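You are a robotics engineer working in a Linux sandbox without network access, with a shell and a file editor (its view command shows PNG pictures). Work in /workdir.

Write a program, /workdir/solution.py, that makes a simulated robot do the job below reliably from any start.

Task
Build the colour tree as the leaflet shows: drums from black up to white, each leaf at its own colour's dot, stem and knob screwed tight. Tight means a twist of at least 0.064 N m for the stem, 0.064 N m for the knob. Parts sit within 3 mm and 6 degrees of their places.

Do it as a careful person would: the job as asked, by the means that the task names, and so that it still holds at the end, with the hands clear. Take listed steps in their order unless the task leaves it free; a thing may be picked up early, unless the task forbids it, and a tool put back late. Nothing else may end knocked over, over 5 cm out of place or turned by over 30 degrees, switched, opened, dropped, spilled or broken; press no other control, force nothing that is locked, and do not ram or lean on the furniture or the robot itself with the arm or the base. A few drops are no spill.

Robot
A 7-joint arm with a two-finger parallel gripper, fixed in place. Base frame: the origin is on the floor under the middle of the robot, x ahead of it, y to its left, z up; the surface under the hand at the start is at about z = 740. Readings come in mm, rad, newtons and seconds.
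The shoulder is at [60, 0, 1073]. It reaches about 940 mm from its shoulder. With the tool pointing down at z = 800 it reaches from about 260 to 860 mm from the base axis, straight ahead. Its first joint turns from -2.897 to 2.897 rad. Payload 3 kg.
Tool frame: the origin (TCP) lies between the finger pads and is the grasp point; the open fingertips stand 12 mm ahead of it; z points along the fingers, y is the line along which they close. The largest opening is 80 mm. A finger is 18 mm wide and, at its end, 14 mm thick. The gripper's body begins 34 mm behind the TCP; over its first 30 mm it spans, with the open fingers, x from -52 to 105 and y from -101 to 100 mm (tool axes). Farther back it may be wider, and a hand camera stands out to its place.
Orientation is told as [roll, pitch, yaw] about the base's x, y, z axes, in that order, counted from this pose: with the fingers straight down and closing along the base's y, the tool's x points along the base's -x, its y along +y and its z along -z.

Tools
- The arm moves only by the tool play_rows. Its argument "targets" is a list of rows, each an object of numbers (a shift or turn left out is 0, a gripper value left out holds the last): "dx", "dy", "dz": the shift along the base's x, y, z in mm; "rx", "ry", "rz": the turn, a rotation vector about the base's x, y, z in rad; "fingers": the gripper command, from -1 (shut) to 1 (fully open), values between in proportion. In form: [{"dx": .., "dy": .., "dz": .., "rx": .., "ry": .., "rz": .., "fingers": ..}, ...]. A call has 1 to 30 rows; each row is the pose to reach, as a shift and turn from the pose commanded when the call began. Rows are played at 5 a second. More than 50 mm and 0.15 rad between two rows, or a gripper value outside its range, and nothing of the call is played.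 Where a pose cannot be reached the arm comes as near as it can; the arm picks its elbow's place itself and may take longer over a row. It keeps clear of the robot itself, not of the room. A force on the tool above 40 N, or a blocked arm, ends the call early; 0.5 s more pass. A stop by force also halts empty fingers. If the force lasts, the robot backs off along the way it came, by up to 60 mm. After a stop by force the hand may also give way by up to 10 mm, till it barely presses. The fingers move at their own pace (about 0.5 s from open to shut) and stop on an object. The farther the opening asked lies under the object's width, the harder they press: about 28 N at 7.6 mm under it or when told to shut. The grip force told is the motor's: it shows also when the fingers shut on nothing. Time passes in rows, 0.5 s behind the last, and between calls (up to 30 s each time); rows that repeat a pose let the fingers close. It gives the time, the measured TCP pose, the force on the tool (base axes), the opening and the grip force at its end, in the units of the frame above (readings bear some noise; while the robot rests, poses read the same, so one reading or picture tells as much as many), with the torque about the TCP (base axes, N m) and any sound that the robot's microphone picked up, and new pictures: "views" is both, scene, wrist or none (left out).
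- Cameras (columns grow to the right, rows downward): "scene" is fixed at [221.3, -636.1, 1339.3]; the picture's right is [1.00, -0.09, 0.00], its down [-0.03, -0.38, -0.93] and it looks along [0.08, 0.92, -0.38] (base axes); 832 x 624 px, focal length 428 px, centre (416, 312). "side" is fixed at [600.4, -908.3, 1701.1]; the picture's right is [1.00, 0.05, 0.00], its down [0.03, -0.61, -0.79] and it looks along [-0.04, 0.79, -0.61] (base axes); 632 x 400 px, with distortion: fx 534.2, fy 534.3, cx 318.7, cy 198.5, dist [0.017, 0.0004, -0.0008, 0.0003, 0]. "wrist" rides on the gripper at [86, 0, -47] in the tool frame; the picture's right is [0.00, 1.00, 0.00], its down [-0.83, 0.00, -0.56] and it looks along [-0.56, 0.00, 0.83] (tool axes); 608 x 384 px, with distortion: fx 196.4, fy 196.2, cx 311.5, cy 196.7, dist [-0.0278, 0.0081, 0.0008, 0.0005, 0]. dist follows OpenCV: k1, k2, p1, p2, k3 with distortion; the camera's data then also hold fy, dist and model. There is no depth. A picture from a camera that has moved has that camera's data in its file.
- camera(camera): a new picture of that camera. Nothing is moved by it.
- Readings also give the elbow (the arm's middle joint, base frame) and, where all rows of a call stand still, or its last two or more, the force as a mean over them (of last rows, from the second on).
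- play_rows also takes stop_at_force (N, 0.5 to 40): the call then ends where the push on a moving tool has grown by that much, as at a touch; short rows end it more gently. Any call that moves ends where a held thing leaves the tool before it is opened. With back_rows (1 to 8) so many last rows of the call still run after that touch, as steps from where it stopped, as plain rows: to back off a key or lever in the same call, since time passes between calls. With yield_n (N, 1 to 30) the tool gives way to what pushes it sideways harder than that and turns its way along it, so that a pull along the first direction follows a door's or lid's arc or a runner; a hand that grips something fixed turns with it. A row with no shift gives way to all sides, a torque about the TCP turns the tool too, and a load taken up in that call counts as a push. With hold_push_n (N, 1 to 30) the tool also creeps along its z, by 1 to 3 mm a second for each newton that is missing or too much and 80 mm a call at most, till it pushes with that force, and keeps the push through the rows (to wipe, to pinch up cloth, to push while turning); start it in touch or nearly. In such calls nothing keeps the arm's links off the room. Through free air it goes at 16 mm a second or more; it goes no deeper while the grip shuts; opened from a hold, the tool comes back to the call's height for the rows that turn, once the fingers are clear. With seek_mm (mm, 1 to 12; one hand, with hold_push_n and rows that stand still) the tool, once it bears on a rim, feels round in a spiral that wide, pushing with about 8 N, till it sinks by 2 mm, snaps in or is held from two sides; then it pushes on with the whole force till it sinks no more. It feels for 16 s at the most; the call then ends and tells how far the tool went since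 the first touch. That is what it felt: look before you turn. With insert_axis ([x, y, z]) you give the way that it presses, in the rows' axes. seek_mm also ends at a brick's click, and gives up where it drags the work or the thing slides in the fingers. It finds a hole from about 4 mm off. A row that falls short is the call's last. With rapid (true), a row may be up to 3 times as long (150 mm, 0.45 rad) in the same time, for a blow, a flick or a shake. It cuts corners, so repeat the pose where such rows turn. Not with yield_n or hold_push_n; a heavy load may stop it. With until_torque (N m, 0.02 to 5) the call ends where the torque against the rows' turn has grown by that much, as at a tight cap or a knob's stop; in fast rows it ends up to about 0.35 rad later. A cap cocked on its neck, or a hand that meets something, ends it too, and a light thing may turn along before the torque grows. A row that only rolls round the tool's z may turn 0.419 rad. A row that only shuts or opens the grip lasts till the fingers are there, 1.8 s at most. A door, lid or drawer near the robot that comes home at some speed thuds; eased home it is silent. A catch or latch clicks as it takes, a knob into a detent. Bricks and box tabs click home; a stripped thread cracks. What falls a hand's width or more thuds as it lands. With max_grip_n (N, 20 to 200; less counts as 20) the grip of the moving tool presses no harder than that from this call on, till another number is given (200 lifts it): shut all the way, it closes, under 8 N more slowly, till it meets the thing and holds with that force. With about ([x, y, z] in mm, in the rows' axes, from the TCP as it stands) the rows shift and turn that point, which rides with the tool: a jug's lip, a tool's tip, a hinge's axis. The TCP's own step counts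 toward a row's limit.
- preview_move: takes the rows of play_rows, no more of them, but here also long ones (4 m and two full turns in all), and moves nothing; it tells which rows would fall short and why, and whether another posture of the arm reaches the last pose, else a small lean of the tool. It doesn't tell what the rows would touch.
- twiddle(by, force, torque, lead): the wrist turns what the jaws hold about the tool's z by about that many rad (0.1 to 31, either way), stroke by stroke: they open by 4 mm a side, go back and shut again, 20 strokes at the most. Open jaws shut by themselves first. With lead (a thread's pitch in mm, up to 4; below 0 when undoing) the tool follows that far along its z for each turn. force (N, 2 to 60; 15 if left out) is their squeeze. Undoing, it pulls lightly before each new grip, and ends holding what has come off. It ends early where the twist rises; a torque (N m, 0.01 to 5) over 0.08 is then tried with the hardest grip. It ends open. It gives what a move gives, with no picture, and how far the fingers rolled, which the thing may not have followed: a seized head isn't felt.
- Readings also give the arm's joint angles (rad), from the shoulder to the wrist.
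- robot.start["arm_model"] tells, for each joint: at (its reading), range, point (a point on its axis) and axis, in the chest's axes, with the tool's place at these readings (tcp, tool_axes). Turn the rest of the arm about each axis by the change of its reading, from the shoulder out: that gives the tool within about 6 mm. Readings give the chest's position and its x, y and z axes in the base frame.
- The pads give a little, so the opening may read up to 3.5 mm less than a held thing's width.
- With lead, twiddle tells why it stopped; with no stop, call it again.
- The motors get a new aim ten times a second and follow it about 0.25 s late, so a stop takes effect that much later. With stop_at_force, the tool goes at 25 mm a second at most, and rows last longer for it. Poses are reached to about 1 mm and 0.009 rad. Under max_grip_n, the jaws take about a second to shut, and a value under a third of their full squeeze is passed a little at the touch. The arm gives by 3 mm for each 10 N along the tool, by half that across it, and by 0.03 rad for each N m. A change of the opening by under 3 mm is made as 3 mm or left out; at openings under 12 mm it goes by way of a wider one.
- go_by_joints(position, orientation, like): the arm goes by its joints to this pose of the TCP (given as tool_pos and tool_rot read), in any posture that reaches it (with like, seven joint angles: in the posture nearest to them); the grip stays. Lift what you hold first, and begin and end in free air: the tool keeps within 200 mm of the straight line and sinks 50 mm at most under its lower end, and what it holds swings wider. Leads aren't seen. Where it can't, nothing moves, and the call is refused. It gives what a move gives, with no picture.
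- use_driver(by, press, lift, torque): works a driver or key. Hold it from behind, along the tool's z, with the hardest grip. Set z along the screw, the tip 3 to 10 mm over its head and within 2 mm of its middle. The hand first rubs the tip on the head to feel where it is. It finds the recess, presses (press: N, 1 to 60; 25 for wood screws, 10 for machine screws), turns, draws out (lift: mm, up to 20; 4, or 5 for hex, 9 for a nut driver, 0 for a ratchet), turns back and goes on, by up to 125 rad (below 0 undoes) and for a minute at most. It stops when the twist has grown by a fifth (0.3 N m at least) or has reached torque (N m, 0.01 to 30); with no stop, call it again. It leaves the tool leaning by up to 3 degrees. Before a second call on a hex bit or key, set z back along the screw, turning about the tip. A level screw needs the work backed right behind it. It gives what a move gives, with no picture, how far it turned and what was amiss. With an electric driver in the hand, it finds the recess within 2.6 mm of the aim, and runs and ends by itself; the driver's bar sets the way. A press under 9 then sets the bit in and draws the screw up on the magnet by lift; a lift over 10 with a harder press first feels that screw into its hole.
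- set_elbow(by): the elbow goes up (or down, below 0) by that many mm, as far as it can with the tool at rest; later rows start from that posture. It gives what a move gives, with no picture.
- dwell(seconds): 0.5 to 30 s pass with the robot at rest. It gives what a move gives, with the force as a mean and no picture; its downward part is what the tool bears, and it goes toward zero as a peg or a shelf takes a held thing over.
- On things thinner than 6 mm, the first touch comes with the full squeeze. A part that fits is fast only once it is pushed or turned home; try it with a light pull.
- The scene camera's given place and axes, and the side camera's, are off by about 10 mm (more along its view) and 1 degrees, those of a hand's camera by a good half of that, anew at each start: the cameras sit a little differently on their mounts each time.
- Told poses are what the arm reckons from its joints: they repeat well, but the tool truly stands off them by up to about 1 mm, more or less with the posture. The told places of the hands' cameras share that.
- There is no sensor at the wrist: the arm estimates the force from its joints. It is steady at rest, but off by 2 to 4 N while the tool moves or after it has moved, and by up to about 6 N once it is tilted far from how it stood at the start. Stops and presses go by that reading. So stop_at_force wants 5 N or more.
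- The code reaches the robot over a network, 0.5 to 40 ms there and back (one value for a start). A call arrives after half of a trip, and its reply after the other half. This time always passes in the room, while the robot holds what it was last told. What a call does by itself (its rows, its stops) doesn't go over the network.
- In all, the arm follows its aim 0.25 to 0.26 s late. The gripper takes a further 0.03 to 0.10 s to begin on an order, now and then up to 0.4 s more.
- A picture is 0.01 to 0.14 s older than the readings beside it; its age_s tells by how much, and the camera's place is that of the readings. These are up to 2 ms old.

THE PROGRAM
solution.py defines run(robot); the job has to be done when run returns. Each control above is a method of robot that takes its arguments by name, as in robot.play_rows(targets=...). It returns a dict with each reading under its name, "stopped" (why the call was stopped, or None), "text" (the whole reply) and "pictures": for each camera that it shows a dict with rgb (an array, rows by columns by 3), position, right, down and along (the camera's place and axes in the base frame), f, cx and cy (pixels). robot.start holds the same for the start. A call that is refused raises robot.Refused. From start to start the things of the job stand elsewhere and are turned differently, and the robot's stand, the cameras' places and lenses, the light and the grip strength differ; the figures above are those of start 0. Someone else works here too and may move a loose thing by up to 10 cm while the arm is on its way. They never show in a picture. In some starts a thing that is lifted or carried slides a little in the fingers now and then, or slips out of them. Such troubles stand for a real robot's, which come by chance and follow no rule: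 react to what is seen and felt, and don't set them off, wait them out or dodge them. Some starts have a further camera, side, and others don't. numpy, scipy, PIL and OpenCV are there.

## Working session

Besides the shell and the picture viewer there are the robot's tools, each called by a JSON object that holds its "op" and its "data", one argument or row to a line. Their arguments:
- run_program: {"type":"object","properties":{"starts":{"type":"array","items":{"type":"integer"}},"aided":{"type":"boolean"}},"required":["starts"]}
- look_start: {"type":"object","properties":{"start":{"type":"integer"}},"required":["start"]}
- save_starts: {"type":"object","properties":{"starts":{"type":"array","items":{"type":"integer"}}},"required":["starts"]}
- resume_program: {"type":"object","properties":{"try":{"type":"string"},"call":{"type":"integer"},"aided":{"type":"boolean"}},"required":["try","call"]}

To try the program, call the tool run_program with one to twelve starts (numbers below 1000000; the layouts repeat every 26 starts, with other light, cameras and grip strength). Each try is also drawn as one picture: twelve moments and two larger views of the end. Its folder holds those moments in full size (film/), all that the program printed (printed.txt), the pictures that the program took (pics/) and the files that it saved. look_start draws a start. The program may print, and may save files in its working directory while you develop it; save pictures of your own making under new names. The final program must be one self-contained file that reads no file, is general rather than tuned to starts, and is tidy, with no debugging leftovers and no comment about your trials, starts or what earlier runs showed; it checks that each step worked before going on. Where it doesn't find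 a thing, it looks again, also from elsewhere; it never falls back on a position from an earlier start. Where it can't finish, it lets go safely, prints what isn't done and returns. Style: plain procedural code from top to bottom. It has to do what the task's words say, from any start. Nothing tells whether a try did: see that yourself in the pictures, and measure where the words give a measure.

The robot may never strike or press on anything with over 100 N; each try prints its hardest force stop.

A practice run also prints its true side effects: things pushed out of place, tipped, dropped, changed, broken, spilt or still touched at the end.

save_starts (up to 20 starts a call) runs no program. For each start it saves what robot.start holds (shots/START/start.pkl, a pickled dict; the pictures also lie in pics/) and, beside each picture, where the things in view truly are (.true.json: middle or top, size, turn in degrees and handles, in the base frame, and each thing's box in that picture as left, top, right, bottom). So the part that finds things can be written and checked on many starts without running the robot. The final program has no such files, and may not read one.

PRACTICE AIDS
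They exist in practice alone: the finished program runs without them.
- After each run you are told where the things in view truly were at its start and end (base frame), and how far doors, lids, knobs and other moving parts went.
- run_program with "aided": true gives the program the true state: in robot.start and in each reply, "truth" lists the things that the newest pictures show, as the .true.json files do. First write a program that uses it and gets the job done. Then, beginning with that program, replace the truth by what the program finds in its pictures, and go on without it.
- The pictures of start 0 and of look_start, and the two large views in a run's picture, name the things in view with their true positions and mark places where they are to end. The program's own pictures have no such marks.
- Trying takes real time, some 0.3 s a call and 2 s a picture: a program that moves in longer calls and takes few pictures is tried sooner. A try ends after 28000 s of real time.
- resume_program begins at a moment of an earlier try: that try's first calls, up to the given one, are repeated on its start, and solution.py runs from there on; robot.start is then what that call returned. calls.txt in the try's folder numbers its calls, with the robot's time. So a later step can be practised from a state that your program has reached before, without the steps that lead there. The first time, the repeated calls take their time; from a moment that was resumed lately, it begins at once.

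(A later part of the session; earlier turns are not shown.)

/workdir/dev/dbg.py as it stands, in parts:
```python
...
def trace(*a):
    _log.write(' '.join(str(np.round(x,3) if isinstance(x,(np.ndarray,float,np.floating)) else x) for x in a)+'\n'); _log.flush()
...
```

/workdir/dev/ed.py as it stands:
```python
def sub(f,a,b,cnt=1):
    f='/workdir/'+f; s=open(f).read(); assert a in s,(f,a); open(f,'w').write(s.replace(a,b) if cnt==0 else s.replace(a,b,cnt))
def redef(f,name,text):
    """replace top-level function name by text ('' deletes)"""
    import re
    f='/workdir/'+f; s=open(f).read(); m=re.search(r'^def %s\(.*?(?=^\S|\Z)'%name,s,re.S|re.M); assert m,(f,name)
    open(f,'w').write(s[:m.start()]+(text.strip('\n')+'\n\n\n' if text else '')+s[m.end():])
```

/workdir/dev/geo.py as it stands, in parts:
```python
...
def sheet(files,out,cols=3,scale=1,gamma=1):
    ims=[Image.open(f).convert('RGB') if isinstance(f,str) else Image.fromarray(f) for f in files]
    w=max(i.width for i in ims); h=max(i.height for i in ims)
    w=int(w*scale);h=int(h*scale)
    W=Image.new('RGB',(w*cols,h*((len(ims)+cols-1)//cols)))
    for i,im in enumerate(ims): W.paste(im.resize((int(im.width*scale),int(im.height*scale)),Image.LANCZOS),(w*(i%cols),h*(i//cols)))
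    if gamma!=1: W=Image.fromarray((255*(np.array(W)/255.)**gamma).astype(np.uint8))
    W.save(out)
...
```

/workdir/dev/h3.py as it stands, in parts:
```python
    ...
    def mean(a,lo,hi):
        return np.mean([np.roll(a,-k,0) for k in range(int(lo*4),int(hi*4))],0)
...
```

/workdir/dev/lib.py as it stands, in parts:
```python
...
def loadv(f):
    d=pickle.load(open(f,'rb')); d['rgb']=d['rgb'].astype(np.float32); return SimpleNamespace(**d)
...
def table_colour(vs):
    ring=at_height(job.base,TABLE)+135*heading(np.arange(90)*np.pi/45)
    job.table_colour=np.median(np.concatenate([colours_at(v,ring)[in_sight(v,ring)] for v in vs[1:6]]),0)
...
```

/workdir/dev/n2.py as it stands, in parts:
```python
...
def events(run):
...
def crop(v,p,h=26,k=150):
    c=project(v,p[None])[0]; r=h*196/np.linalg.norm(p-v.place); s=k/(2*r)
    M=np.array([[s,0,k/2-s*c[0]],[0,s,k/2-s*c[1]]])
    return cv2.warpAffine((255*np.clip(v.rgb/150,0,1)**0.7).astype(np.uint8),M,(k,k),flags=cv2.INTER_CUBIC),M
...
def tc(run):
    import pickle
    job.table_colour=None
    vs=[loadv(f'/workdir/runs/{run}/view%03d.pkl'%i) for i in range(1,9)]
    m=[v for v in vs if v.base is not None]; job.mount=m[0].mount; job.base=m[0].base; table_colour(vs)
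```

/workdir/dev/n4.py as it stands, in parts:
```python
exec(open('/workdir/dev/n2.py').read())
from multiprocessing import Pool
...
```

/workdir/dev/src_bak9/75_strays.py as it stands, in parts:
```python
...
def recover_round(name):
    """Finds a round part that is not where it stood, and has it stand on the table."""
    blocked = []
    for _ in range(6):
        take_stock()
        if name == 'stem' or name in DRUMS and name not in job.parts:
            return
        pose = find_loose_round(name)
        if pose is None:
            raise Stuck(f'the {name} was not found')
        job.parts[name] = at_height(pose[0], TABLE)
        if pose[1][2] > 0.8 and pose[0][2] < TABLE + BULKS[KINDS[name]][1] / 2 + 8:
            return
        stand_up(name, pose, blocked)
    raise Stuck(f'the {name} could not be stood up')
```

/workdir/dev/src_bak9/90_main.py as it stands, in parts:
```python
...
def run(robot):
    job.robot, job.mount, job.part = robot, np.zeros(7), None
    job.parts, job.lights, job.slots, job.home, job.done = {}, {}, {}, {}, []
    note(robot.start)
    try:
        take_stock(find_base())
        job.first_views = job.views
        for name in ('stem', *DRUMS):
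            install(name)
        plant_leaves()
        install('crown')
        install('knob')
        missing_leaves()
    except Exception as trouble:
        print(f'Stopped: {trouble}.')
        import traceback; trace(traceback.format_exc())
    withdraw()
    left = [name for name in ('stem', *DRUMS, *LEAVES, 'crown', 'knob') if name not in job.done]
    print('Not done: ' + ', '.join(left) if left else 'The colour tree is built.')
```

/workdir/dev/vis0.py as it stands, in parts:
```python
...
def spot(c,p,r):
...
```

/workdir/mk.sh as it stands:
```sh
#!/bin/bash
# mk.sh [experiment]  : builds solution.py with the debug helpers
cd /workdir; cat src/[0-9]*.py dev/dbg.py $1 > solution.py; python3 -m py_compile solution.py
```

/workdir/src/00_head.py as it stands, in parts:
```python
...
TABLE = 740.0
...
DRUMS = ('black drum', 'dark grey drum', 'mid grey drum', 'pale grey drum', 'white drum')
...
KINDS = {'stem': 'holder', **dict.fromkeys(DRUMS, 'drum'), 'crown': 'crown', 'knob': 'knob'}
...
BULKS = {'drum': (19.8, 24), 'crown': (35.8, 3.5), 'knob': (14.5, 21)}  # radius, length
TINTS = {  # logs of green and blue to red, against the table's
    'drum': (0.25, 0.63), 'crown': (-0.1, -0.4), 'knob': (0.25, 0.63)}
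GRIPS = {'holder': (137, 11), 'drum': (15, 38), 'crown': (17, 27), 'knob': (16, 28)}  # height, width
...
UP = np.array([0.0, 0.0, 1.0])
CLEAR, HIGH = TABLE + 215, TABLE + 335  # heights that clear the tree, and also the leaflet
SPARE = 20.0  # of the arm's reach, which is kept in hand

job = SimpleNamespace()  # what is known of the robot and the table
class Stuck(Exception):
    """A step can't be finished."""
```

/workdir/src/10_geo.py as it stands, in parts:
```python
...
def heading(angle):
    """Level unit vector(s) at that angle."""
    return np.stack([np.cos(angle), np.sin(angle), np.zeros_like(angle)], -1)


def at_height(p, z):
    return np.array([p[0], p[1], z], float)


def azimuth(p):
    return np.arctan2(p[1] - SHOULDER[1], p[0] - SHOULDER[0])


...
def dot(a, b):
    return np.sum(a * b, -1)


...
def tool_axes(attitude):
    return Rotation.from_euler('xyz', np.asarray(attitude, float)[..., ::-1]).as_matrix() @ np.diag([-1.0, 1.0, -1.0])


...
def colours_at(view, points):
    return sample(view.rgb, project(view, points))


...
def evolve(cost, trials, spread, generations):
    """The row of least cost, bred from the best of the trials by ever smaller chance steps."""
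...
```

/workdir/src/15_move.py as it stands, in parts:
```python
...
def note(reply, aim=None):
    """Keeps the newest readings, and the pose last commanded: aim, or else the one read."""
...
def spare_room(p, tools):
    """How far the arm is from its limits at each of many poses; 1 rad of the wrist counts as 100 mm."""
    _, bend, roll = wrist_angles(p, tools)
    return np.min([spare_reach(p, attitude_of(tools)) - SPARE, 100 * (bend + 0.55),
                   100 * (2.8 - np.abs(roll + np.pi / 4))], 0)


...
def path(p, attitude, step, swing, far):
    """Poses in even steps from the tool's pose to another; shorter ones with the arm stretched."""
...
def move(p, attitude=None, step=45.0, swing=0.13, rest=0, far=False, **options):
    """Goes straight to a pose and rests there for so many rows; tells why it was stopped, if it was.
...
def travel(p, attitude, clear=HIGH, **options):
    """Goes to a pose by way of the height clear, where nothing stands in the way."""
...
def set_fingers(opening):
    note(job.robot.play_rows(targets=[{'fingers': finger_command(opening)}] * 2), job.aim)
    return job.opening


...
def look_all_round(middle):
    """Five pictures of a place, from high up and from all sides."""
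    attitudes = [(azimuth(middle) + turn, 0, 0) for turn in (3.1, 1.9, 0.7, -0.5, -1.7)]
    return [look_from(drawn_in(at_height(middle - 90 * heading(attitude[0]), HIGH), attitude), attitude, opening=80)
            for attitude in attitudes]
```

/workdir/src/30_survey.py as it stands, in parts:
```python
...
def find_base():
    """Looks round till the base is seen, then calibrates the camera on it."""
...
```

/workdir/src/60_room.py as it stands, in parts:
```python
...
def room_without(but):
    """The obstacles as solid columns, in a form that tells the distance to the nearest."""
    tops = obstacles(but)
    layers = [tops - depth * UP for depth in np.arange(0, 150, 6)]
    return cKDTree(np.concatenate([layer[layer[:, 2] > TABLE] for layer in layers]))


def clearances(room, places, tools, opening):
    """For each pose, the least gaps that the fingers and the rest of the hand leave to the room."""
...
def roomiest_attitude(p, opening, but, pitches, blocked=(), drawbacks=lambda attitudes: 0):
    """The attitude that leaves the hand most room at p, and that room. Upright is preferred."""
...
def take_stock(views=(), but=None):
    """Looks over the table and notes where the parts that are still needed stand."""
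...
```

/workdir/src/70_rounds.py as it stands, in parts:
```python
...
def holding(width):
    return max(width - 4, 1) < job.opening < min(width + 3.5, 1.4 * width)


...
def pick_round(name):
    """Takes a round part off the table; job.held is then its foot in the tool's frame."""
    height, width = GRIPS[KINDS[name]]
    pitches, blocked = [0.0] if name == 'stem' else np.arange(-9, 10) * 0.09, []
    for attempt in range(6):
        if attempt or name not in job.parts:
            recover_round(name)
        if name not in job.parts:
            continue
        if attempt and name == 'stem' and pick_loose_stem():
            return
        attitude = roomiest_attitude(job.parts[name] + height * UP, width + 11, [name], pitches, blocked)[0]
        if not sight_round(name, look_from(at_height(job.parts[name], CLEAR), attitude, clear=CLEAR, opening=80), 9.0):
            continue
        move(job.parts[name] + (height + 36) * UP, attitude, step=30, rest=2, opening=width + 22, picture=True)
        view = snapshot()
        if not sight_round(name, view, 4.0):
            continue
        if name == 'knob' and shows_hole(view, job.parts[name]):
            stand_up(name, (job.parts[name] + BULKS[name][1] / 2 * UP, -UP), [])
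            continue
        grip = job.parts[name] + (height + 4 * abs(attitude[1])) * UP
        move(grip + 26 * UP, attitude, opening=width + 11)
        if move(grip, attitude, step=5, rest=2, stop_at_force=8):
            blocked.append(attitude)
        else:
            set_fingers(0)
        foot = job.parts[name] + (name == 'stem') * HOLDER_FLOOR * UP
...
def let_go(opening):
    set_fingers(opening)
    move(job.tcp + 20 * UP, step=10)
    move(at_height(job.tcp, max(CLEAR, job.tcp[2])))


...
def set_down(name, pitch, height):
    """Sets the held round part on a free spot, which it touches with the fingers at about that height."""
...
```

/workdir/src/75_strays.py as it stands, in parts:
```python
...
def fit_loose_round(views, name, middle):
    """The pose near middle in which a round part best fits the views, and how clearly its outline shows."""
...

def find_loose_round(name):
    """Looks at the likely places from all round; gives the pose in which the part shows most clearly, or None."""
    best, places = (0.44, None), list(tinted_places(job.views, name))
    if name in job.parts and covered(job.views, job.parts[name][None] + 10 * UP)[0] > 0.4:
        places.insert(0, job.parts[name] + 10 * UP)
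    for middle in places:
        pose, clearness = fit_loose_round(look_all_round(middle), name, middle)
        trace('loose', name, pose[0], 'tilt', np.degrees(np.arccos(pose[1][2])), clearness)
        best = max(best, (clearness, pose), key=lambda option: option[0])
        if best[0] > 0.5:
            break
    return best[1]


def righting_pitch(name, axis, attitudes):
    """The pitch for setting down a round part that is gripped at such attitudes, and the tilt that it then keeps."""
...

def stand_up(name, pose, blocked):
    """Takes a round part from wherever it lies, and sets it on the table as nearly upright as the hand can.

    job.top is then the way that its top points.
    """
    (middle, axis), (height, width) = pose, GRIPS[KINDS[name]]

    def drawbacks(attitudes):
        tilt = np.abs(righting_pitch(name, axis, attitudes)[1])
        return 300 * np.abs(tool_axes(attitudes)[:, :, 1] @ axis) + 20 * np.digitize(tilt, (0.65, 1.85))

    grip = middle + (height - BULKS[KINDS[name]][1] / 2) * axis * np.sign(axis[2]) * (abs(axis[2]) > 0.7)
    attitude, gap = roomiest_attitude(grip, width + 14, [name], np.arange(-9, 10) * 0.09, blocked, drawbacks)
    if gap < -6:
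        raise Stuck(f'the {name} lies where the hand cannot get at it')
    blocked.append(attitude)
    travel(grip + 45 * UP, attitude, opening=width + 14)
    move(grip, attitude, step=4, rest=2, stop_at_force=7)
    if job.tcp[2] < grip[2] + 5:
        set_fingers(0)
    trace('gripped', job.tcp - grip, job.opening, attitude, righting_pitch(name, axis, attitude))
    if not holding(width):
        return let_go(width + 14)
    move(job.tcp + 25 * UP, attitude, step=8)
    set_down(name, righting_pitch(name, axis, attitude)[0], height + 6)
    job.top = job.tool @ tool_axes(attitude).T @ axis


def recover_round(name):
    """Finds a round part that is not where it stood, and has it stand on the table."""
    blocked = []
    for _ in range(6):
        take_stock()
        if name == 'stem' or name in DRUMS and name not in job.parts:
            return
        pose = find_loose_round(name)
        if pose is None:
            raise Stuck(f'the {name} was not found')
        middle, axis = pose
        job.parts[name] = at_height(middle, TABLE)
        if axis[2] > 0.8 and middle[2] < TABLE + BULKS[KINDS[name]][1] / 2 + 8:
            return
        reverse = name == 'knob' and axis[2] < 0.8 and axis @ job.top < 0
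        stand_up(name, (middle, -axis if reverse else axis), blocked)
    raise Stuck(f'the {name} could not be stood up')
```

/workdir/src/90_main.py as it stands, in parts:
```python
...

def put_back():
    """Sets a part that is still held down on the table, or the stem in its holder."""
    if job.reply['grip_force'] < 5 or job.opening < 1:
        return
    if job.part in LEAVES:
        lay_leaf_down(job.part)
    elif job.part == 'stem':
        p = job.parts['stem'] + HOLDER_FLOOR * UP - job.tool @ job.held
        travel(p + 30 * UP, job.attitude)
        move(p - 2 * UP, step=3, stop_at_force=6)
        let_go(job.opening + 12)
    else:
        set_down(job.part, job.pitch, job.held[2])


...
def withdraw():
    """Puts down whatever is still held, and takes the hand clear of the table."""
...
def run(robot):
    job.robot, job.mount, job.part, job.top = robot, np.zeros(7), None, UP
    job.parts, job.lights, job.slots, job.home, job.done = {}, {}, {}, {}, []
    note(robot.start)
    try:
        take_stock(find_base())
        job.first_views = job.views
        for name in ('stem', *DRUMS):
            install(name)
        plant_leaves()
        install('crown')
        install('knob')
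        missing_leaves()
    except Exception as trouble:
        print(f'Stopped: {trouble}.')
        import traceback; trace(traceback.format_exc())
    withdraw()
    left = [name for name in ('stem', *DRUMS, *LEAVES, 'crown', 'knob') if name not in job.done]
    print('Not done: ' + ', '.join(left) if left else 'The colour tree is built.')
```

```bash
cd /workdir; python3 - <<'EOF'
import sys
sys.path.insert(0,'/workdir/dev')
from ed import *
sub('src/00_head.py', """TINTS = {""", """KNOB_PROFILE = ((14.8, -10.5), (14.8, 3), (13.4, 8), (7, 11.5))  # radius, height over its middle
TINTS = {""")
sub('src/75_strays.py', '''def find_loose_round(name):''', '''def knob_outline(view, poses):
    """For each of many poses, points on the knob's outline in a view, and the outward way at each."""
    axis = poses[:, 3:] / np.linalg.norm(poses[:, 3:], axis=1, keepdims=True)
    distance = np.linalg.norm(view.place - poses[:, :3], axis=1, keepdims=True)
    ray = (view.place - poses[:, :3]) / distance
    side = np.cross(ray, axis)
    side /= np.linalg.norm(side, axis=1, keepdims=True)
    up, ways = np.cross(side, ray), heading(np.arange(24) * np.pi / 12)
    toward, rising = dot(axis, ray)[:, None], dot(axis, up)[:, None]
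    extent = np.max([(height * rising * ways[:, 1] + radius * np.hypot(ways[:, 0], toward * ways[:, 1]))
                     / (1 - height * toward / distance) for radius, height in KNOB_PROFILE], 0)
    reach = (extent[:, None] / np.maximum(ways @ ways.T, 1e-3)).min(2)
    outward = ways[:, :1] * side[:, None] + ways[:, 1:2] * up[:, None]
    return poses[:, None, :3] + reach[..., None] * outward, outward


def fit_loose_knob(views, name, middle):
    """The same for the knob, whose exact outline also tells its domed top from its foot when it lies on its side."""
    def cost(poses):
        total = 0.0
        for view in views:
            rim, outward = knob_outline(view, poses)
            inside, outside = (colours_at(view, rim + out * outward) for out in (-1.2, 1.2))
            step = np.linalg.norm(inside - outside, axis=2)
            total = total - (step / (step + job.table_colour.mean())).mean(1) / len(views)
        return total

    (middle, _), clearness = fit_loose_round(views, name, middle)
    fits = np.array([evolve(cost, np.tile([*middle, *axis], (30, 1)), np.repeat([2, 0.25], 3), 18)
                     for axis in (UP, -UP, *heading(np.arange(6) * np.pi / 3))])
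    best = fits[cost(fits).argmin()]
    axis = best[3:] / np.linalg.norm(best[3:])
    return (best[:3], -axis if axis[2] < -0.8 else axis), 0.62 * (clearness - cost(best[None])[0])


def find_loose_round(name):''')
sub('src/75_strays.py', '''    for middle in places:
        pose, clearness = fit_loose_round(look_all_round(middle), name, middle)
''', '''    fit = fit_loose_knob if name == 'knob' else fit_loose_round
    for middle in places:
        pose, clearness = fit(look_all_round(middle), name, middle)
''')
sub('src/75_strays.py', '''def fit_loose_knob(views, name, middle):
    """The same for the knob, whose exact outline also tells its domed top from its foot when it lies on its side."""''',
'''def fit_loose_knob(views, name, middle):
    """Refines that fit for the knob, whose outline also tells its top from its foot when it lies on its side."""''')
redef('src/75_strays.py', 'stand_up', '''
def stand_up(name, pose, blocked):
    """Takes a round part from wherever it lies, and sets it on the table as nearly upright as the hand can.

    If there is no room beside it, it is taken by its ends and only moved to a free spot.
    """
    (middle, axis), (height, width), length = pose, GRIPS[KINDS[name]], BULKS[KINDS[name]][1]

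    def by_sides(attitudes):
        tilt = np.abs(righting_pitch(name, axis, attitudes)[1])
        return 300 * np.abs(tool_axes(attitudes)[:, :, 1] @ axis) + 20 * np.digitize(tilt, (0.65, 1.85))

    def by_ends(attitudes):
        return 300 * np.linalg.norm(np.cross(tool_axes(attitudes)[:, :, 1], axis), axis=1)

    grip = middle + (height - length / 2) * axis * np.sign(axis[2]) * (abs(axis[2]) > 0.7)
    attitude, gap = roomiest_attitude(grip, width + 14, [name], PITCHES, blocked, by_sides)
    pitch = righting_pitch(name, axis, attitude)[0]
    if name != 'crown' and abs(axis[2]) < 0.3:
        endwise, room = roomiest_attitude(grip, length + 14, [name], PITCHES, blocked, by_ends)
        if gap - 4 * len(blocked) < min(room - 2, 5):
            attitude, gap, width, pitch = endwise, room, length, 0.0
    if gap < -6:
        raise Stuck(f'the {name} lies where the hand cannot get at it')
    travel(grip + 45 * UP, attitude, opening=width + 14)
    move(grip, attitude, step=4, rest=2, stop_at_force=7)
    if job.tcp[2] < grip[2] + 5:
        set_fingers(0)
    trace('gripped', job.tcp - grip, job.opening, width, attitude, gap, pitch)
    if holding(width):
        move(job.tcp + 25 * UP, attitude, step=8)
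        set_down(name, pitch, height + 6)
        blocked.clear()
    else:
        let_go(width + 14)
        blocked.append(attitude)
''')
sub('src/75_strays.py', '''        middle, axis = pose
        job.parts[name] = at_height(middle, TABLE)
        if axis[2] > 0.8 and middle[2] < TABLE + BULKS[KINDS[name]][1] / 2 + 8:
            return
        reverse = name == 'knob' and axis[2] < 0.8 and axis @ job.top < 0
        stand_up(name, (middle, -axis if reverse else axis), blocked)
''', '''        job.parts[name] = at_height(pose[0], TABLE)
        if pose[1][2] > 0.8 and pose[0][2] < TABLE + BULKS[KINDS[name]][1] / 2 + 8:
            return
        stand_up(name, pose, blocked)
''')
sub('src/90_main.py', '''job.robot, job.mount, job.part, job.top = robot, np.zeros(7), None, UP''', '''job.robot, job.mount, job.part = robot, np.zeros(7), None''')
sub('src/90_main.py', '''        put_back()
    raise Stuck(f"the {name}''', '''        put_back()
        if name == 'knob':  # at a glance it looks alike whichever way it lies
            recover_round(name)
    raise Stuck(f"the {name}''')
sub('src/70_rounds.py', "[0.0] if name == 'stem' else np.arange(-9, 10) * 0.09, []", "[0.0] if name == 'stem' else PITCHES, []")
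sub('src/00_head.py', "SPARE = 20.0", "PITCHES = np.arange(-9, 10) * 0.09  # at which a round part may be gripped\nSPARE = 20.0")
EOF
cat > dev/x44.py <<'EOF'
def run(robot):
    job.robot, job.mount, job.part = robot, np.zeros(7), None
    job.parts, job.lights, job.slots, job.home, job.done = {}, {}, {}, {}, []
    note(robot.start)
    take_stock(find_base()); job.first_views=job.views
    rng=np.random.default_rng(int(abs(job.tcp[0])*10)); job.part='knob'
    try:
        trace('=====','side',job.reply['time_s'])
        stand_up('knob',(job.parts['knob']+10.5*UP,-UP),[])
        take_stock(); pose=find_loose_round('knob')
        if pose[1][2]<0.8: stand_up('knob',(pose[0],-pose[1]),[])
        trace('=====','upside',job.reply['time_s'])
        recover_round('knob')
        pick_round('knob'); print('OK 1',job.reply['time_s'])
        trace('=====','drop',job.reply['time_s'])
        p=at_height(job.base,TABLE+rng.uniform(90,140))+rng.uniform(125,135)*heading(azimuth(job.base)+np.pi+rng.uniform(-0.7,0.7))
        travel(p,(azimuth(p)+rng.uniform(-1,1),rng.uniform(0.7,1.1),0)); set_fingers(50); move(job.tcp+60*UP)
        pick_round('knob'); print('OK 2',job.reply['time_s'])
    except Exception as e:
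        print('FAIL',e); import traceback; trace(traceback.format_exc())
    withdraw()
EOF
./mk.sh dev/x44.py
```

```text
(no output)
```

{"op": "run_program", "data": {
  "starts": [100,103,104,105,106],
  "aided": true
}}

```text
start 100: the program ran to its end; ended at 2285 s after 874 calls; force stops 0; side effects: none; picture: runs/058_start100/film.png
truly, at the start (base frame, mm): red colour leaf middle [674.0, 231.0, 813.0], turned -106.0 degrees; orange colour leaf middle [329.0, 562.0, 813.0], turned -141.0 degrees; yellow colour leaf middle [747.0, 209.0, 813.0], turned -106.0 degrees; lime colour leaf middle [400.0, 473.0, 813.0], turned -141.0 degrees; green colour leaf middle [306.0, 591.0, 813.0], turned -141.0 degrees; teal colour leaf middle [713.0, 228.0, 813.0], turned -106.0 degrees; light blue colour leaf middle [377.0, 502.0, 813.0], turned -141.0 degrees; dark blue colour leaf middle [784.0, 198.0, 813.0], turned -106.0 degrees; purple colour leaf middle [638.0, 241.0, 813.0], turned -106.0 degrees; pink colour leaf middle [353.0, 532.0, 813.0], turned -141.0 degrees; black drum middle [622.0, 54.0, 752.0], turned 26.0 degrees; dark grey drum middle [313.0, 440.0, 752.0], turned -41.0 degrees; mid grey drum middle [248.0, 412.0, 752.0], turned 32.0 degrees; pale grey drum middle [527.0, 181.0, 752.0], turned -149.0 degrees; white drum middle [172.0, 446.0, 752.0], turned -72.0 degrees; crown disc middle [743.0, -65.0, 747.0], turned -164.0 degrees
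truly, at the end (base frame, mm): red colour leaf middle [674.0, 231.0, 813.0], turned -106.0 degrees; orange colour leaf middle [329.0, 562.0, 813.0], turned -141.0 degrees; yellow colour leaf middle [747.0, 209.0, 813.0], turned -106.0 degrees; lime colour leaf middle [400.0, 473.0, 813.0], turned -141.0 degrees; green colour leaf middle [306.0, 591.0, 813.0], turned -141.0 degrees; teal colour leaf middle [713.0, 228.0, 813.0], turned -106.0 degrees; light blue colour leaf middle [377.0, 502.0, 813.0], turned -141.0 degrees; dark blue colour leaf middle [784.0, 198.0, 813.0], turned -106.0 degrees; purple colour leaf middle [638.0, 241.0, 813.0], turned -106.0 degrees; pink colour leaf middle [353.0, 532.0, 813.0], turned -141.0 degrees; black drum middle [622.0, 54.0, 752.0], turned 26.0 degrees; dark grey drum middle [313.0, 440.0, 752.0], turned -41.0 degrees; mid grey drum middle [248.0, 412.0, 752.0], turned 32.0 degrees; pale grey drum middle [527.0, 181.0, 752.0], turned -149.0 degrees; white drum middle [172.0, 446.0, 752.0], turned -72.0 degrees; crown disc middle [743.0, -65.0, 747.0], turned -164.0 degrees
OK 1 1604.9
OK 2 2271.6

start 103: the program ran to its end; ended at 1440 s after 545 calls; force stops 0; side effects: none; picture: runs/058_start103/film.png
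truly, at the start (base frame, mm): red colour leaf middle [665.0, -335.0, 813.0], turned -171.0 degrees; orange colour leaf middle [609.0, 140.0, 813.0], turned 150.0 degrees; yellow colour leaf middle [677.0, -410.0, 813.0], turned -171.0 degrees; lime colour leaf middle [552.0, 42.0, 813.0], turned 150.0 degrees; green colour leaf middle [628.0, 173.0, 813.0], turned 150.0 degrees; teal colour leaf middle [680.0, -371.0, 813.0], turned -171.0 degrees; light blue colour leaf middle [571.0, 75.0, 813.0], turned 150.0 degrees; dark blue colour leaf middle [684.0, -447.0, 813.0], turned -171.0 degrees; purple colour leaf middle [659.0, -297.0, 813.0], turned -171.0 degrees; pink colour leaf middle [590.0, 108.0, 813.0], turned 150.0 degrees; black drum middle [500.0, -389.0, 752.0], turned -153.0 degrees; dark grey drum middle [412.0, -9.0, 752.0], turned -174.0 degrees; mid grey drum middle [474.0, 270.0, 752.0], turned 4.0 degrees; pale grey drum middle [569.0, -305.0, 752.0], turned -40.0 degrees; white drum middle [414.0, 114.0, 752.0], turned 108.0 degrees; crown disc middle [416.0, -374.0, 747.0], turned 92.0 degrees
truly, at the end (base frame, mm): red colour leaf middle [665.0, -335.0, 813.0], turned -171.0 degrees; orange colour leaf middle [609.0, 140.0, 813.0], turned 150.0 degrees; yellow colour leaf middle [677.0, -410.0, 813.0], turned -171.0 degrees; lime colour leaf middle [552.0, 42.0, 813.0], turned 150.0 degrees; green colour leaf middle [628.0, 173.0, 813.0], turned 150.0 degrees; teal colour leaf middle [680.0, -371.0, 813.0], turned -171.0 degrees; light blue colour leaf middle [571.0, 75.0, 813.0], turned 150.0 degrees; dark blue colour leaf middle [684.0, -447.0, 813.0], turned -171.0 degrees; purple colour leaf middle [659.0, -297.0, 813.0],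 turned -171.0 degrees; pink colour leaf middle [590.0, 108.0, 813.0], turned 150.0 degrees; black drum middle [500.0, -389.0, 752.0], turned -153.0 degrees; dark grey drum middle [412.0, -9.0, 752.0], turned -174.0 degrees; mid grey drum middle [474.0, 270.0, 752.0], turned 4.0 degrees; pale grey drum middle [569.0, -305.0, 752.0], turned -40.0 degrees; white drum middle [414.0, 114.0, 752.0], turned 108.0 degrees; crown disc middle [416.0, -374.0, 747.0], turned 92.0 degrees
OK 1 1012.5
OK 2 1425.2

start 104: the program ran to its end; ended at 1959 s after 683 calls; force stops 0; side effects: none; picture: runs/058_start104/film.png
truly, at the start (base frame, mm): red colour leaf middle [773.0, 121.0, 813.0], turned -143.0 degrees; orange colour leaf middle [426.0, 558.0, 813.0], turned -152.0 degrees; yellow colour leaf middle [819.0, 60.0, 813.0], turned -143.0 degrees; lime colour leaf middle [480.0, 458.0, 813.0], turned -152.0 degrees; green colour leaf middle [408.0, 592.0, 813.0], turned -152.0 degrees; teal colour leaf middle [803.0, 95.0, 813.0], turned -143.0 degrees; light blue colour leaf middle [462.0, 491.0, 813.0], turned -152.0 degrees; dark blue colour leaf middle [842.0, 30.0, 813.0], turned -143.0 degrees; purple colour leaf middle [750.0, 151.0, 813.0], turned -143.0 degrees; pink colour leaf middle [444.0, 525.0, 813.0], turned -152.0 degrees; black drum middle [708.0, 22.0, 752.0], turned 30.0 degrees; dark grey drum middle [358.0, 266.0, 752.0], turned 98.0 degrees; mid grey drum middle [198.0, 544.0, 752.0], turned 73.0 degrees; pale grey drum middle [604.0, 108.0, 752.0], turned -38.0 degrees; white drum middle [214.0, 369.0, 752.0], turned -86.0 degrees; crown disc middle [930.0, -105.0, 747.0], turned 153.0 degrees
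truly, at the end (base frame, mm): red colour leaf middle [773.0, 121.0, 813.0], turned -143.0 degrees; orange colour leaf middle [426.0, 558.0, 813.0], turned -152.0 degrees; yellow colour leaf middle [819.0, 60.0, 813.0], turned -143.0 degrees; lime colour leaf middle [480.0, 458.0, 813.0], turned -152.0 degrees; green colour leaf middle [408.0, 592.0, 813.0], turned -152.0 degrees; teal colour leaf middle [803.0, 95.0, 813.0], turned -143.0 degrees; light blue colour leaf middle [462.0, 491.0, 813.0], turned -152.0 degrees; dark blue colour leaf middle [842.0, 30.0, 813.0], turned -143.0 degrees; purple colour leaf middle [750.0, 151.0, 813.0], turned -143.0 degrees; pink colour leaf middle [444.0, 525.0, 813.0], turned -152.0 degrees; black drum middle [708.0, 22.0, 752.0], turned 30.0 degrees; dark grey drum middle [358.0, 266.0, 752.0], turned 98.0 degrees; mid grey drum middle [198.0, 544.0, 752.0], turned 73.0 degrees; pale grey drum middle [604.0, 108.0, 752.0], turned -38.0 degrees; white drum middle [214.0, 369.0, 752.0], turned -86.0 degrees; crown disc middle [930.0, -105.0, 747.0], turned 153.0 degrees
OK 1 1318.2
OK 2 1945.8

start 105: the program ran to its end; ended at 739 s after 293 calls; force stops 0; side effects: none; picture: runs/058_start105/film.png
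truly, at the start (base frame, mm): red colour leaf middle [751.0, 128.0, 813.0], turned -120.0 degrees; orange colour leaf middle [463.0, 595.0, 813.0], turned -137.0 degrees; yellow colour leaf middle [816.0, 90.0, 813.0], turned -120.0 degrees; lime colour leaf middle [541.0, 512.0, 813.0], turned -137.0 degrees; green colour leaf middle [437.0, 623.0, 813.0], turned -137.0 degrees; teal colour leaf middle [788.0, 116.0, 813.0], turned -120.0 degrees; light blue colour leaf middle [515.0, 539.0, 813.0], turned -137.0 degrees; dark blue colour leaf middle [849.0, 70.0, 813.0], turned -120.0 degrees; purple colour leaf middle [718.0, 147.0, 813.0], turned -120.0 degrees; pink colour leaf middle [489.0, 567.0, 813.0], turned -137.0 degrees; black drum middle [670.0, 61.0, 752.0], turned -51.0 degrees; dark grey drum middle [416.0, 413.0, 752.0], turned -11.0 degrees; mid grey drum middle [295.0, 448.0, 752.0], turned 116.0 degrees; pale grey drum middle [589.0, 16.0, 752.0], turned 132.0 degrees; white drum middle [308.0, 307.0, 752.0], turned -84.0 degrees; crown disc middle [500.0, 154.0, 747.0], turned 136.0 degrees
truly, at the end (base frame, mm): red colour leaf middle [751.0, 128.0, 813.0], turned -120.0 degrees; orange colour leaf middle [463.0, 595.0, 813.0], turned -137.0 degrees; yellow colour leaf middle [816.0, 90.0, 813.0], turned -120.0 degrees; lime colour leaf middle [541.0, 512.0, 813.0], turned -137.0 degrees; green colour leaf middle [437.0, 623.0, 813.0], turned -137.0 degrees; teal colour leaf middle [788.0, 116.0, 813.0], turned -120.0 degrees; light blue colour leaf middle [515.0, 539.0, 813.0], turned -137.0 degrees; dark blue colour leaf middle [849.0, 70.0, 813.0], turned -120.0 degrees; purple colour leaf middle [718.0, 147.0, 813.0], turned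 -120.0 degrees; pink colour leaf middle [489.0, 567.0, 813.0], turned -137.0 degrees; black drum middle [670.0, 61.0, 752.0], turned -51.0 degrees; dark grey drum middle [416.0, 413.0, 752.0], turned -11.0 degrees; mid grey drum middle [295.0, 448.0, 752.0], turned 116.0 degrees; pale grey drum middle [589.0, 16.0, 752.0], turned 132.0 degrees; white drum middle [308.0, 307.0, 752.0], turned -84.0 degrees; crown disc middle [500.0, 154.0, 747.0], turned 136.0 degrees
OK 1 614.4
OK 2 724.0

start 106: the program ran to its end; ended at 463 s after 158 calls; force stops 0; side effects: none; picture: runs/058_start106/film.png
truly, at the start (base frame, mm): red colour leaf middle [716.0, 222.0, 813.0], turned -150.0 degrees; orange colour leaf middle [262.0, 461.0, 813.0], turned -133.0 degrees; yellow colour leaf middle [754.0, 156.0, 813.0], turned -150.0 degrees; lime colour leaf middle [346.0, 383.0, 813.0], turned -133.0 degrees; green colour leaf middle [234.0, 487.0, 813.0], turned -133.0 degrees; teal colour leaf middle [742.0, 193.0, 813.0], turned -150.0 degrees; light blue colour leaf middle [318.0, 409.0, 813.0], turned -133.0 degrees; dark blue colour leaf middle [773.0, 123.0, 813.0], turned -150.0 degrees; purple colour leaf middle [697.0, 254.0, 813.0], turned -150.0 degrees; pink colour leaf middle [290.0, 435.0, 813.0], turned -133.0 degrees; black drum middle [511.0, 37.0, 752.0], turned -38.0 degrees; dark grey drum middle [321.0, 177.0, 752.0], turned 140.0 degrees; mid grey drum middle [117.0, 377.0, 752.0], turned -70.0 degrees; pale grey drum middle [631.0, 122.0, 752.0], turned -35.0 degrees; white drum middle [236.0, 348.0, 752.0], turned -178.0 degrees; crown disc middle [798.0, -126.0, 747.0], turned 60.0 degrees
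truly, at the end (base frame, mm): red colour leaf middle [716.0, 222.0, 813.0], turned -150.0 degrees; orange colour leaf middle [262.0, 461.0, 813.0], turned -133.0 degrees; yellow colour leaf middle [754.0, 156.0, 813.0], turned -150.0 degrees; lime colour leaf middle [346.0, 383.0, 813.0], turned -133.0 degrees; green colour leaf middle [234.0, 487.0, 813.0], turned -133.0 degrees; teal colour leaf middle [742.0, 193.0, 813.0], turned -150.0 degrees; light blue colour leaf middle [318.0, 409.0, 813.0], turned -133.0 degrees; dark blue colour leaf middle [773.0, 123.0, 813.0], turned -150.0 degrees; purple colour leaf middle [697.0, 254.0, 813.0], turned -150.0 degrees; pink colour leaf middle [290.0, 435.0, 813.0], turned -133.0 degrees; black drum middle [511.0, 37.0, 752.0], turned -38.0 degrees; dark grey drum middle [321.0, 177.0, 752.0], turned 140.0 degrees; mid grey drum middle [117.0, 377.0, 752.0], turned -70.0 degrees; pale grey drum middle [631.0, 122.0, 752.0], turned -35.0 degrees; white drum middle [236.0, 348.0, 752.0], turned -178.0 degrees; crown disc middle [798.0, -126.0, 747.0], turned 60.0 degrees
FAIL 'NoneType' object is not subscriptable
```

```bash
cd /workdir; for s in 100 103 104 105 106; do echo "--- $s"; grep "^=====\|^gripped\|^loose\|^hole\|left the" runs/058_start$s/log.txt | awk '!/^loose/ || $NF>0.4 || FILENAME~/106/' | cut -c1-120; done; grep "^loose\|^tinted" runs/058_start106/log.txt; grep "^play" runs/058_start106/log.txt | sed -n 34,48p | cut -c1-150
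```

```text
--- 100
===== side 81.3
gripped [0.367 0.158 0.2  ] 28.9 28 [ 1.211 -0.36   0.   ] 11.667 0.95
loose knob [165.182 558.995 754.412] tilt 89.978 0.466
loose knob [165.331 558.796 754.046] tilt 90.512 0.466
gripped [0.018 0.105 0.188] 28.9 28 [ 2.563 -0.27   0.   ] 13.798 0.95
===== upside 444.4
loose knob [309.934 317.099 754.028] tilt 6.092 0.498
loose knob [309.721 317.358 753.719] tilt 6.325 0.494
hole 0.975
gripped [-0.034  0.501 -0.3  ] 29.2 28 [ 1.301 -0.36   0.   ] 11.667 0.95
loose knob [168.902 570.64  753.502] tilt 84.688 0.458
loose knob [168.972 570.67  754.001] tilt 83.479 0.455
gripped [ 0.498  0.26  -0.002] 20.7 21 [1.12 0.   0.  ] 15.948 0.0
loose knob [306.084 309.105 754.005] tilt 86.947 0.464
loose knob [306.126 309.067 754.042] tilt 87.763 0.462
gripped [ 0.416  0.595 -0.205] 28.9 28 [2.862 0.    0.   ] 21.388 0.95
loose knob [166.254 573.848 749.684] tilt 4.321 0.498
loose knob [166.116 573.925 749.634] tilt 5.078 0.498
hole -0.122
===== drop 1604.9
loose knob [279.366 299.985 753.534] tilt 86.221 0.467
loose knob [279.302 300.037 753.793] tilt 87.581 0.468
gripped [ 0.698  0.163 -0.493] 28.9 28 [3.165 0.    0.   ] 26.18 0.95
loose knob [168.984 574.333 750.014] tilt 2.498 0.5
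loose knob [194.594 492.854 749.613] tilt 3.413 0.482
loose knob [194.54  492.802 749.763] tilt 1.283 0.487
hole -0.01
--- 103
===== side 79.2
gripped [ 0.138  0.123 -0.1  ] 29.2 28 [-0.586 -0.36   0.   ] 11.667 0.95
loose knob [ 549.924 -505.9    755.201] tilt 84.859 0.467
loose knob [ 549.907 -506.014  755.274] tilt 84.899 0.462
gripped [-0.024 -0.2    0.199] 28.9 28 [-2.241 -0.09   0.   ] 8.061 0.95
===== upside 456.1
loose knob [ 477.278 -604.345  755.708] tilt 3.442 0.536
hole 0.379
gripped [ 0.522  0.445 -0.2  ] 29.4 28 [-0.571 -0.36   0.   ] 11.667 0.95
loose knob [ 530.593 -508.877  755.198] tilt 87.395 0.481
loose knob [ 530.372 -508.879  755.589] tilt 88.153 0.48
gripped [ 0.107  0.077 -0.498] 28.6 28 [-2.133  0.     0.   ] 30.0 0.95
loose knob [ 456.275 -589.905  751.025] tilt 1.121 0.52
hole -0.011
===== drop 1012.5
loose knob [ 431.378 -144.983  755.193] tilt 86.887 0.487
loose knob [ 431.474 -145.149  755.61 ] tilt 86.601 0.498
gripped [-0.374  0.249 -0.11 ] 28.9 28 [2.245 0.    0.   ] 22.873 0.95
loose knob [ 545.029 -537.769  750.873] tilt 2.833 0.514
hole 0.032
--- 104
===== side 78.9
gripped [-0.461  0.289 -0.4  ] 29.1 28 [ 0.297 -0.36   0.   ] 11.667 0.95
loose knob [ 790.513 -140.342  755.169] tilt 87.549 0.495
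loose knob [ 790.438 -140.266  755.018] tilt 87.089 0.491
gripped [-0.013  0.242 -0.169] 29.3 28 [ 2.035 -0.09   0.   ] 30.0 0.95
===== upside 561.1
loose knob [612.1    -6.373 755.282] tilt 4.063 0.54
hole 0.232
gripped [0.    0.473 0.1  ] 29.5 28 [ 0.386 -0.36   0.   ] 11.667 0.95
play [ 615.3   -3.  1075.3] [ 0.389 -0.36   0.003] err [0.1 0.7 0.3] F [0.7, 0.3, 1.5] 0.0 stopped in row 7: the held th
loose knob [606.845  -3.654 755.734] tilt 1.097 0.549
hole 0.224
gripped [ 0.255  0.054 -0.1  ] 28.8 28 [ 0.391 -0.36   0.   ] 11.667 0.95
loose knob [ 764.658 -105.795  754.879] tilt 87.886 0.496
loose knob [ 764.483 -105.86   755.359] tilt 87.602 0.49
gripped [-0.058 -0.305 -0.179] 28.7 28 [-1.72  0.    0.  ] 13.035 0.95
loose knob [629.632 -32.444 750.605] tilt 1.822 0.54
hole 0.023
===== drop 1318.2
loose knob [436.479 207.165 755.138] tilt 86.778 0.498
loose knob [436.501 206.974 755.154] tilt 86.547 0.502
gripped [ 0.499  0.026 -0.254] 20.7 21 [0.764 0.    0.   ] 22.591 0.0
loose knob [ 758.846 -105.889  755.03 ] tilt 85.645 0.493
loose knob [ 758.798 -105.652  755.311] tilt 85.013 0.495
gripped [ 0.402  0.252 -0.011] 29.1 28 [-1.328  0.     0.   ] 30.0 0.95
loose knob [621.579 -22.802 750.424] tilt 4.594 0.536
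hole -0.01
--- 105
===== side 77.4
gripped [ 0.004  0.356 -0.3  ] 29.0 28 [ 0.216 -0.36   0.   ] 11.667 0.95
loose knob [744.71  -52.278 756.192] tilt 88.749 0.559
gripped [ 0.19  -0.622  0.508] 28.8 28 [-1.385  0.     0.   ] 30.0 0.95
===== upside 274.9
loose knob [424.806 256.068 755.989] tilt 2.339 0.63
hole 0.694
gripped [ 0.794 -0.068 -0.4  ] 29.5 28 [ 1.011 -0.36   0.   ] 11.667 0.95
loose knob [753.258 -52.976 756.168] tilt 85.115 0.559
gripped [ 0.142 -0.124  0.332] 29.0 28 [-1.385  0.     0.   ] 30.0 0.95
loose knob [426.259 259.652 751.022] tilt 2.919 0.626
hole -0.238
===== drop 614.4
loose knob [449.244 299.934 751.2  ] tilt 3.004 0.622
hole 0.024
--- 106
===== side 81.2
gripped [-0.108 -0.091 -0.4  ] 29.2 28 [ 0.288 -0.36   0.   ] 11.667 0.95
play [388.  574.8 871.6] [ 2.225  0.951 -0.005] err [-0.108  0.109 84.6  ] F [1.8, -0.4, -0.9] 0.0 stopped in row 7: the
loose knob [543.18  620.121 753.268] tilt 66.783 0.423
tinted [1.012 0.906 0.885 0.795 0.773]
loose knob [543.18  620.121 753.268] tilt 66.783 0.423
loose knob [524.188 559.411 747.89 ] tilt 82.105 0.324
loose knob [174.643 364.605 855.012] tilt 131.509 0.293
loose knob [513.478 807.771 861.362] tilt 91.433 0.208
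loose knob [207.244 195.927 747.5  ] tilt 113.038 0.24
play [649.9 -61.7 801.3] [ 0.288 -0.361  0.002] err [-0.108  0.009  0.3  ] F [0.1, 1.0, -2.0] 42.2  t 116.0 q3 0.169
play [649.9 -61.9 755.6] [ 0.288 -0.361  0.002] err [-0.108 -0.191 -0.4  ] F [0.6, 1.4, -1.7] 42.2  t 119.3 q3 0.241
play [649.9 -62.  779.9] [ 0.288 -0.359  0.002] err [ 0.  -0.2 -0.7] F [0.5, 1.0, -2.0] 29.2  t 121.8 q3 0.208
play [ 649.5  -62.5 1075.5] [ 0.286 -0.36   0.002] err [-0.4 -0.5  0.5] F [0.1, 1.1, -1.2] 29.2  t 126.2 q3 -0.077
play [ 387.6  574.4 1074. ] [2.237 0.955 0.005] err [-0.508 -0.291 -1.   ] F [0.4, 1.5, -2.0] 29.2  t 130.7 q3 0.424
play [ 388.5  574.4 1091.4] [2.236 0.953 0.003] err [0.9   0.    0.779] F [0.7, 1.0, -0.8] 29.2  t 131.7 q3 0.419
play [388.  574.8 871.6] [ 2.225  0.951 -0.005] err [-0.108  0.109 84.6  ] F [1.8, -0.4, -0.9] 0.0 stopped in row 7: the held thing left the tool; the
play [388.1 574.3 782.6] [ 2.227  0.949 -0.003] err [ 0.021 -0.42  -0.024] F [0.7, 1.8, -0.4] 0.0  t 141.5 q3 0.04
play [387.8 574.9 756.4] [ 2.229  0.948 -0.003] err [-0.308  0.209  6.4  ] F [1.2, 1.1, -1.2] 0.0 stopped in row 11: the force on the tool changed by 
play [388.  574.7 776. ] [ 2.229  0.948 -0.003] err [ 0.1 -0.2 -0.4] F [0.3, 0.7, -1.0] 20.0  t 146.4 q3 0.038
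play [388.2 574.  954.9] [ 2.229  0.948 -0.002] err [ 0.2 -0.7 -0.1] F [1.0, 0.7, -0.8] 20.0  t 148.2 q3 0.049
play [ 388.1  574.5 1075.4] [ 2.227  0.946 -0.003] err [-0.1  0.5  0.4] F [2.1, 0.4, -0.8] 20.0  t 149.5 q3 0.04
play [ 430.3  237.7 1074.7] [0.573 0.126 0.007] err [-0.024  0.086 -0.3  ] F [-0.1, -0.1, -0.8] 20.0  t 153.4 q3 -0.152
play [ 430.5  237.9 1075. ] [ 0.572  0.12  -0.005] err [0.176 0.286 0.   ] F [0.0, 0.5, -0.1] 79.5  t 154.5 q3 -0.147
play [ 270.8  386.6 1074.9] [ 1.07   0.124 -0.002] err [-0.271  0.531 -0.1  ] F [1.1, 0.9, -1.5] 79.5  t 156.1 q3 0.063
```

```bash
cd /workdir; python3 - <<'EOF'
exec(open('/workdir/dev/n2.py').read())
run='058_start106'; tc(run)
kind,last,p,tilt,sc=events(run)[0]
vs=[loadv(f'/workdir/runs/{run}/view%03d.pkl'%i) for i in range(last-4,last+1)]
sheet([crop(v,p,70,280)[0] for v in vs],'/tmp/m.png',5,1)
EOF
```

```text
(no output)
```

View /tmp/m.png

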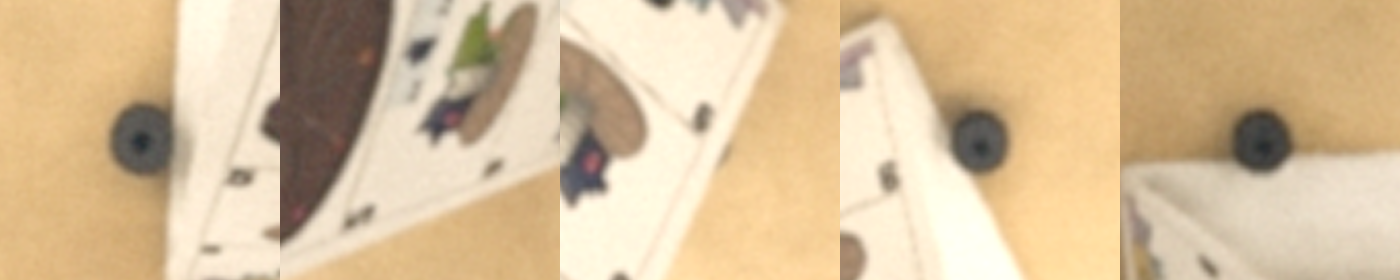

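```bash
cd /workdir; cat > dev/x45.py <<'EOF'
def run(robot):
    job.robot, job.mount, job.part = robot, np.zeros(7), None
    job.parts, job.lights, job.slots, job.home, job.done = {}, {}, {}, {}, []
    note(robot.start)
    take_stock(find_base()); job.first_views=job.views
    rng=np.random.default_rng(int(abs(job.tcp[0])*10))
    try:
        for name in rng.permutation(DRUMS)[:2]:
            name=str(name); job.part=job.now=name
            trace('=====',name,job.reply['time_s'])
            grip=job.parts[name]+17*UP
            att,gap=roomiest_attitude(grip,52,[name],[-0.36])
            travel(grip+45*UP,att,opening=52); move(grip,att,step=4,rest=2,stop_at_force=7); set_fingers(0); move(job.tcp+25*UP,att,step=8)
            room=room_without([name]); best=None
            for a in azimuth(job.base)+np.pi+np.arange(-1.2,1.2,0.1):
                for w in (-1,1):
                    p=at_height(job.base,TABLE+24)+139*heading(a); att=np.array([a+w*np.pi/2,0.95,0])
                    f,b=clearances(room,[p],tool_axes([att]),44); m=min(f[0]+6,b[0],spare_room(p[None],tool_axes([att]))[0])
                    if best is None or m>best[0]: best=(m,p,att,a)
            m,p,att,a=best; trace('put',m,p,att)
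            travel(p+25*UP,att); move(p-6*UP,att,step=3,stop_at_force=6); set_fingers(46); move(job.tcp-15*heading(a)+22*UP,step=4); let_go(46)
            pick_round(name); print('OK',name,job.reply['time_s'],job.opening,job.pitch)
            set_down(name,job.pitch,job.held[2])
    except Exception as e:
        print('FAIL',e); import traceback; trace(traceback.format_exc())
    withdraw()
EOF
./mk.sh dev/x45.py
```

```text
(no output)
```

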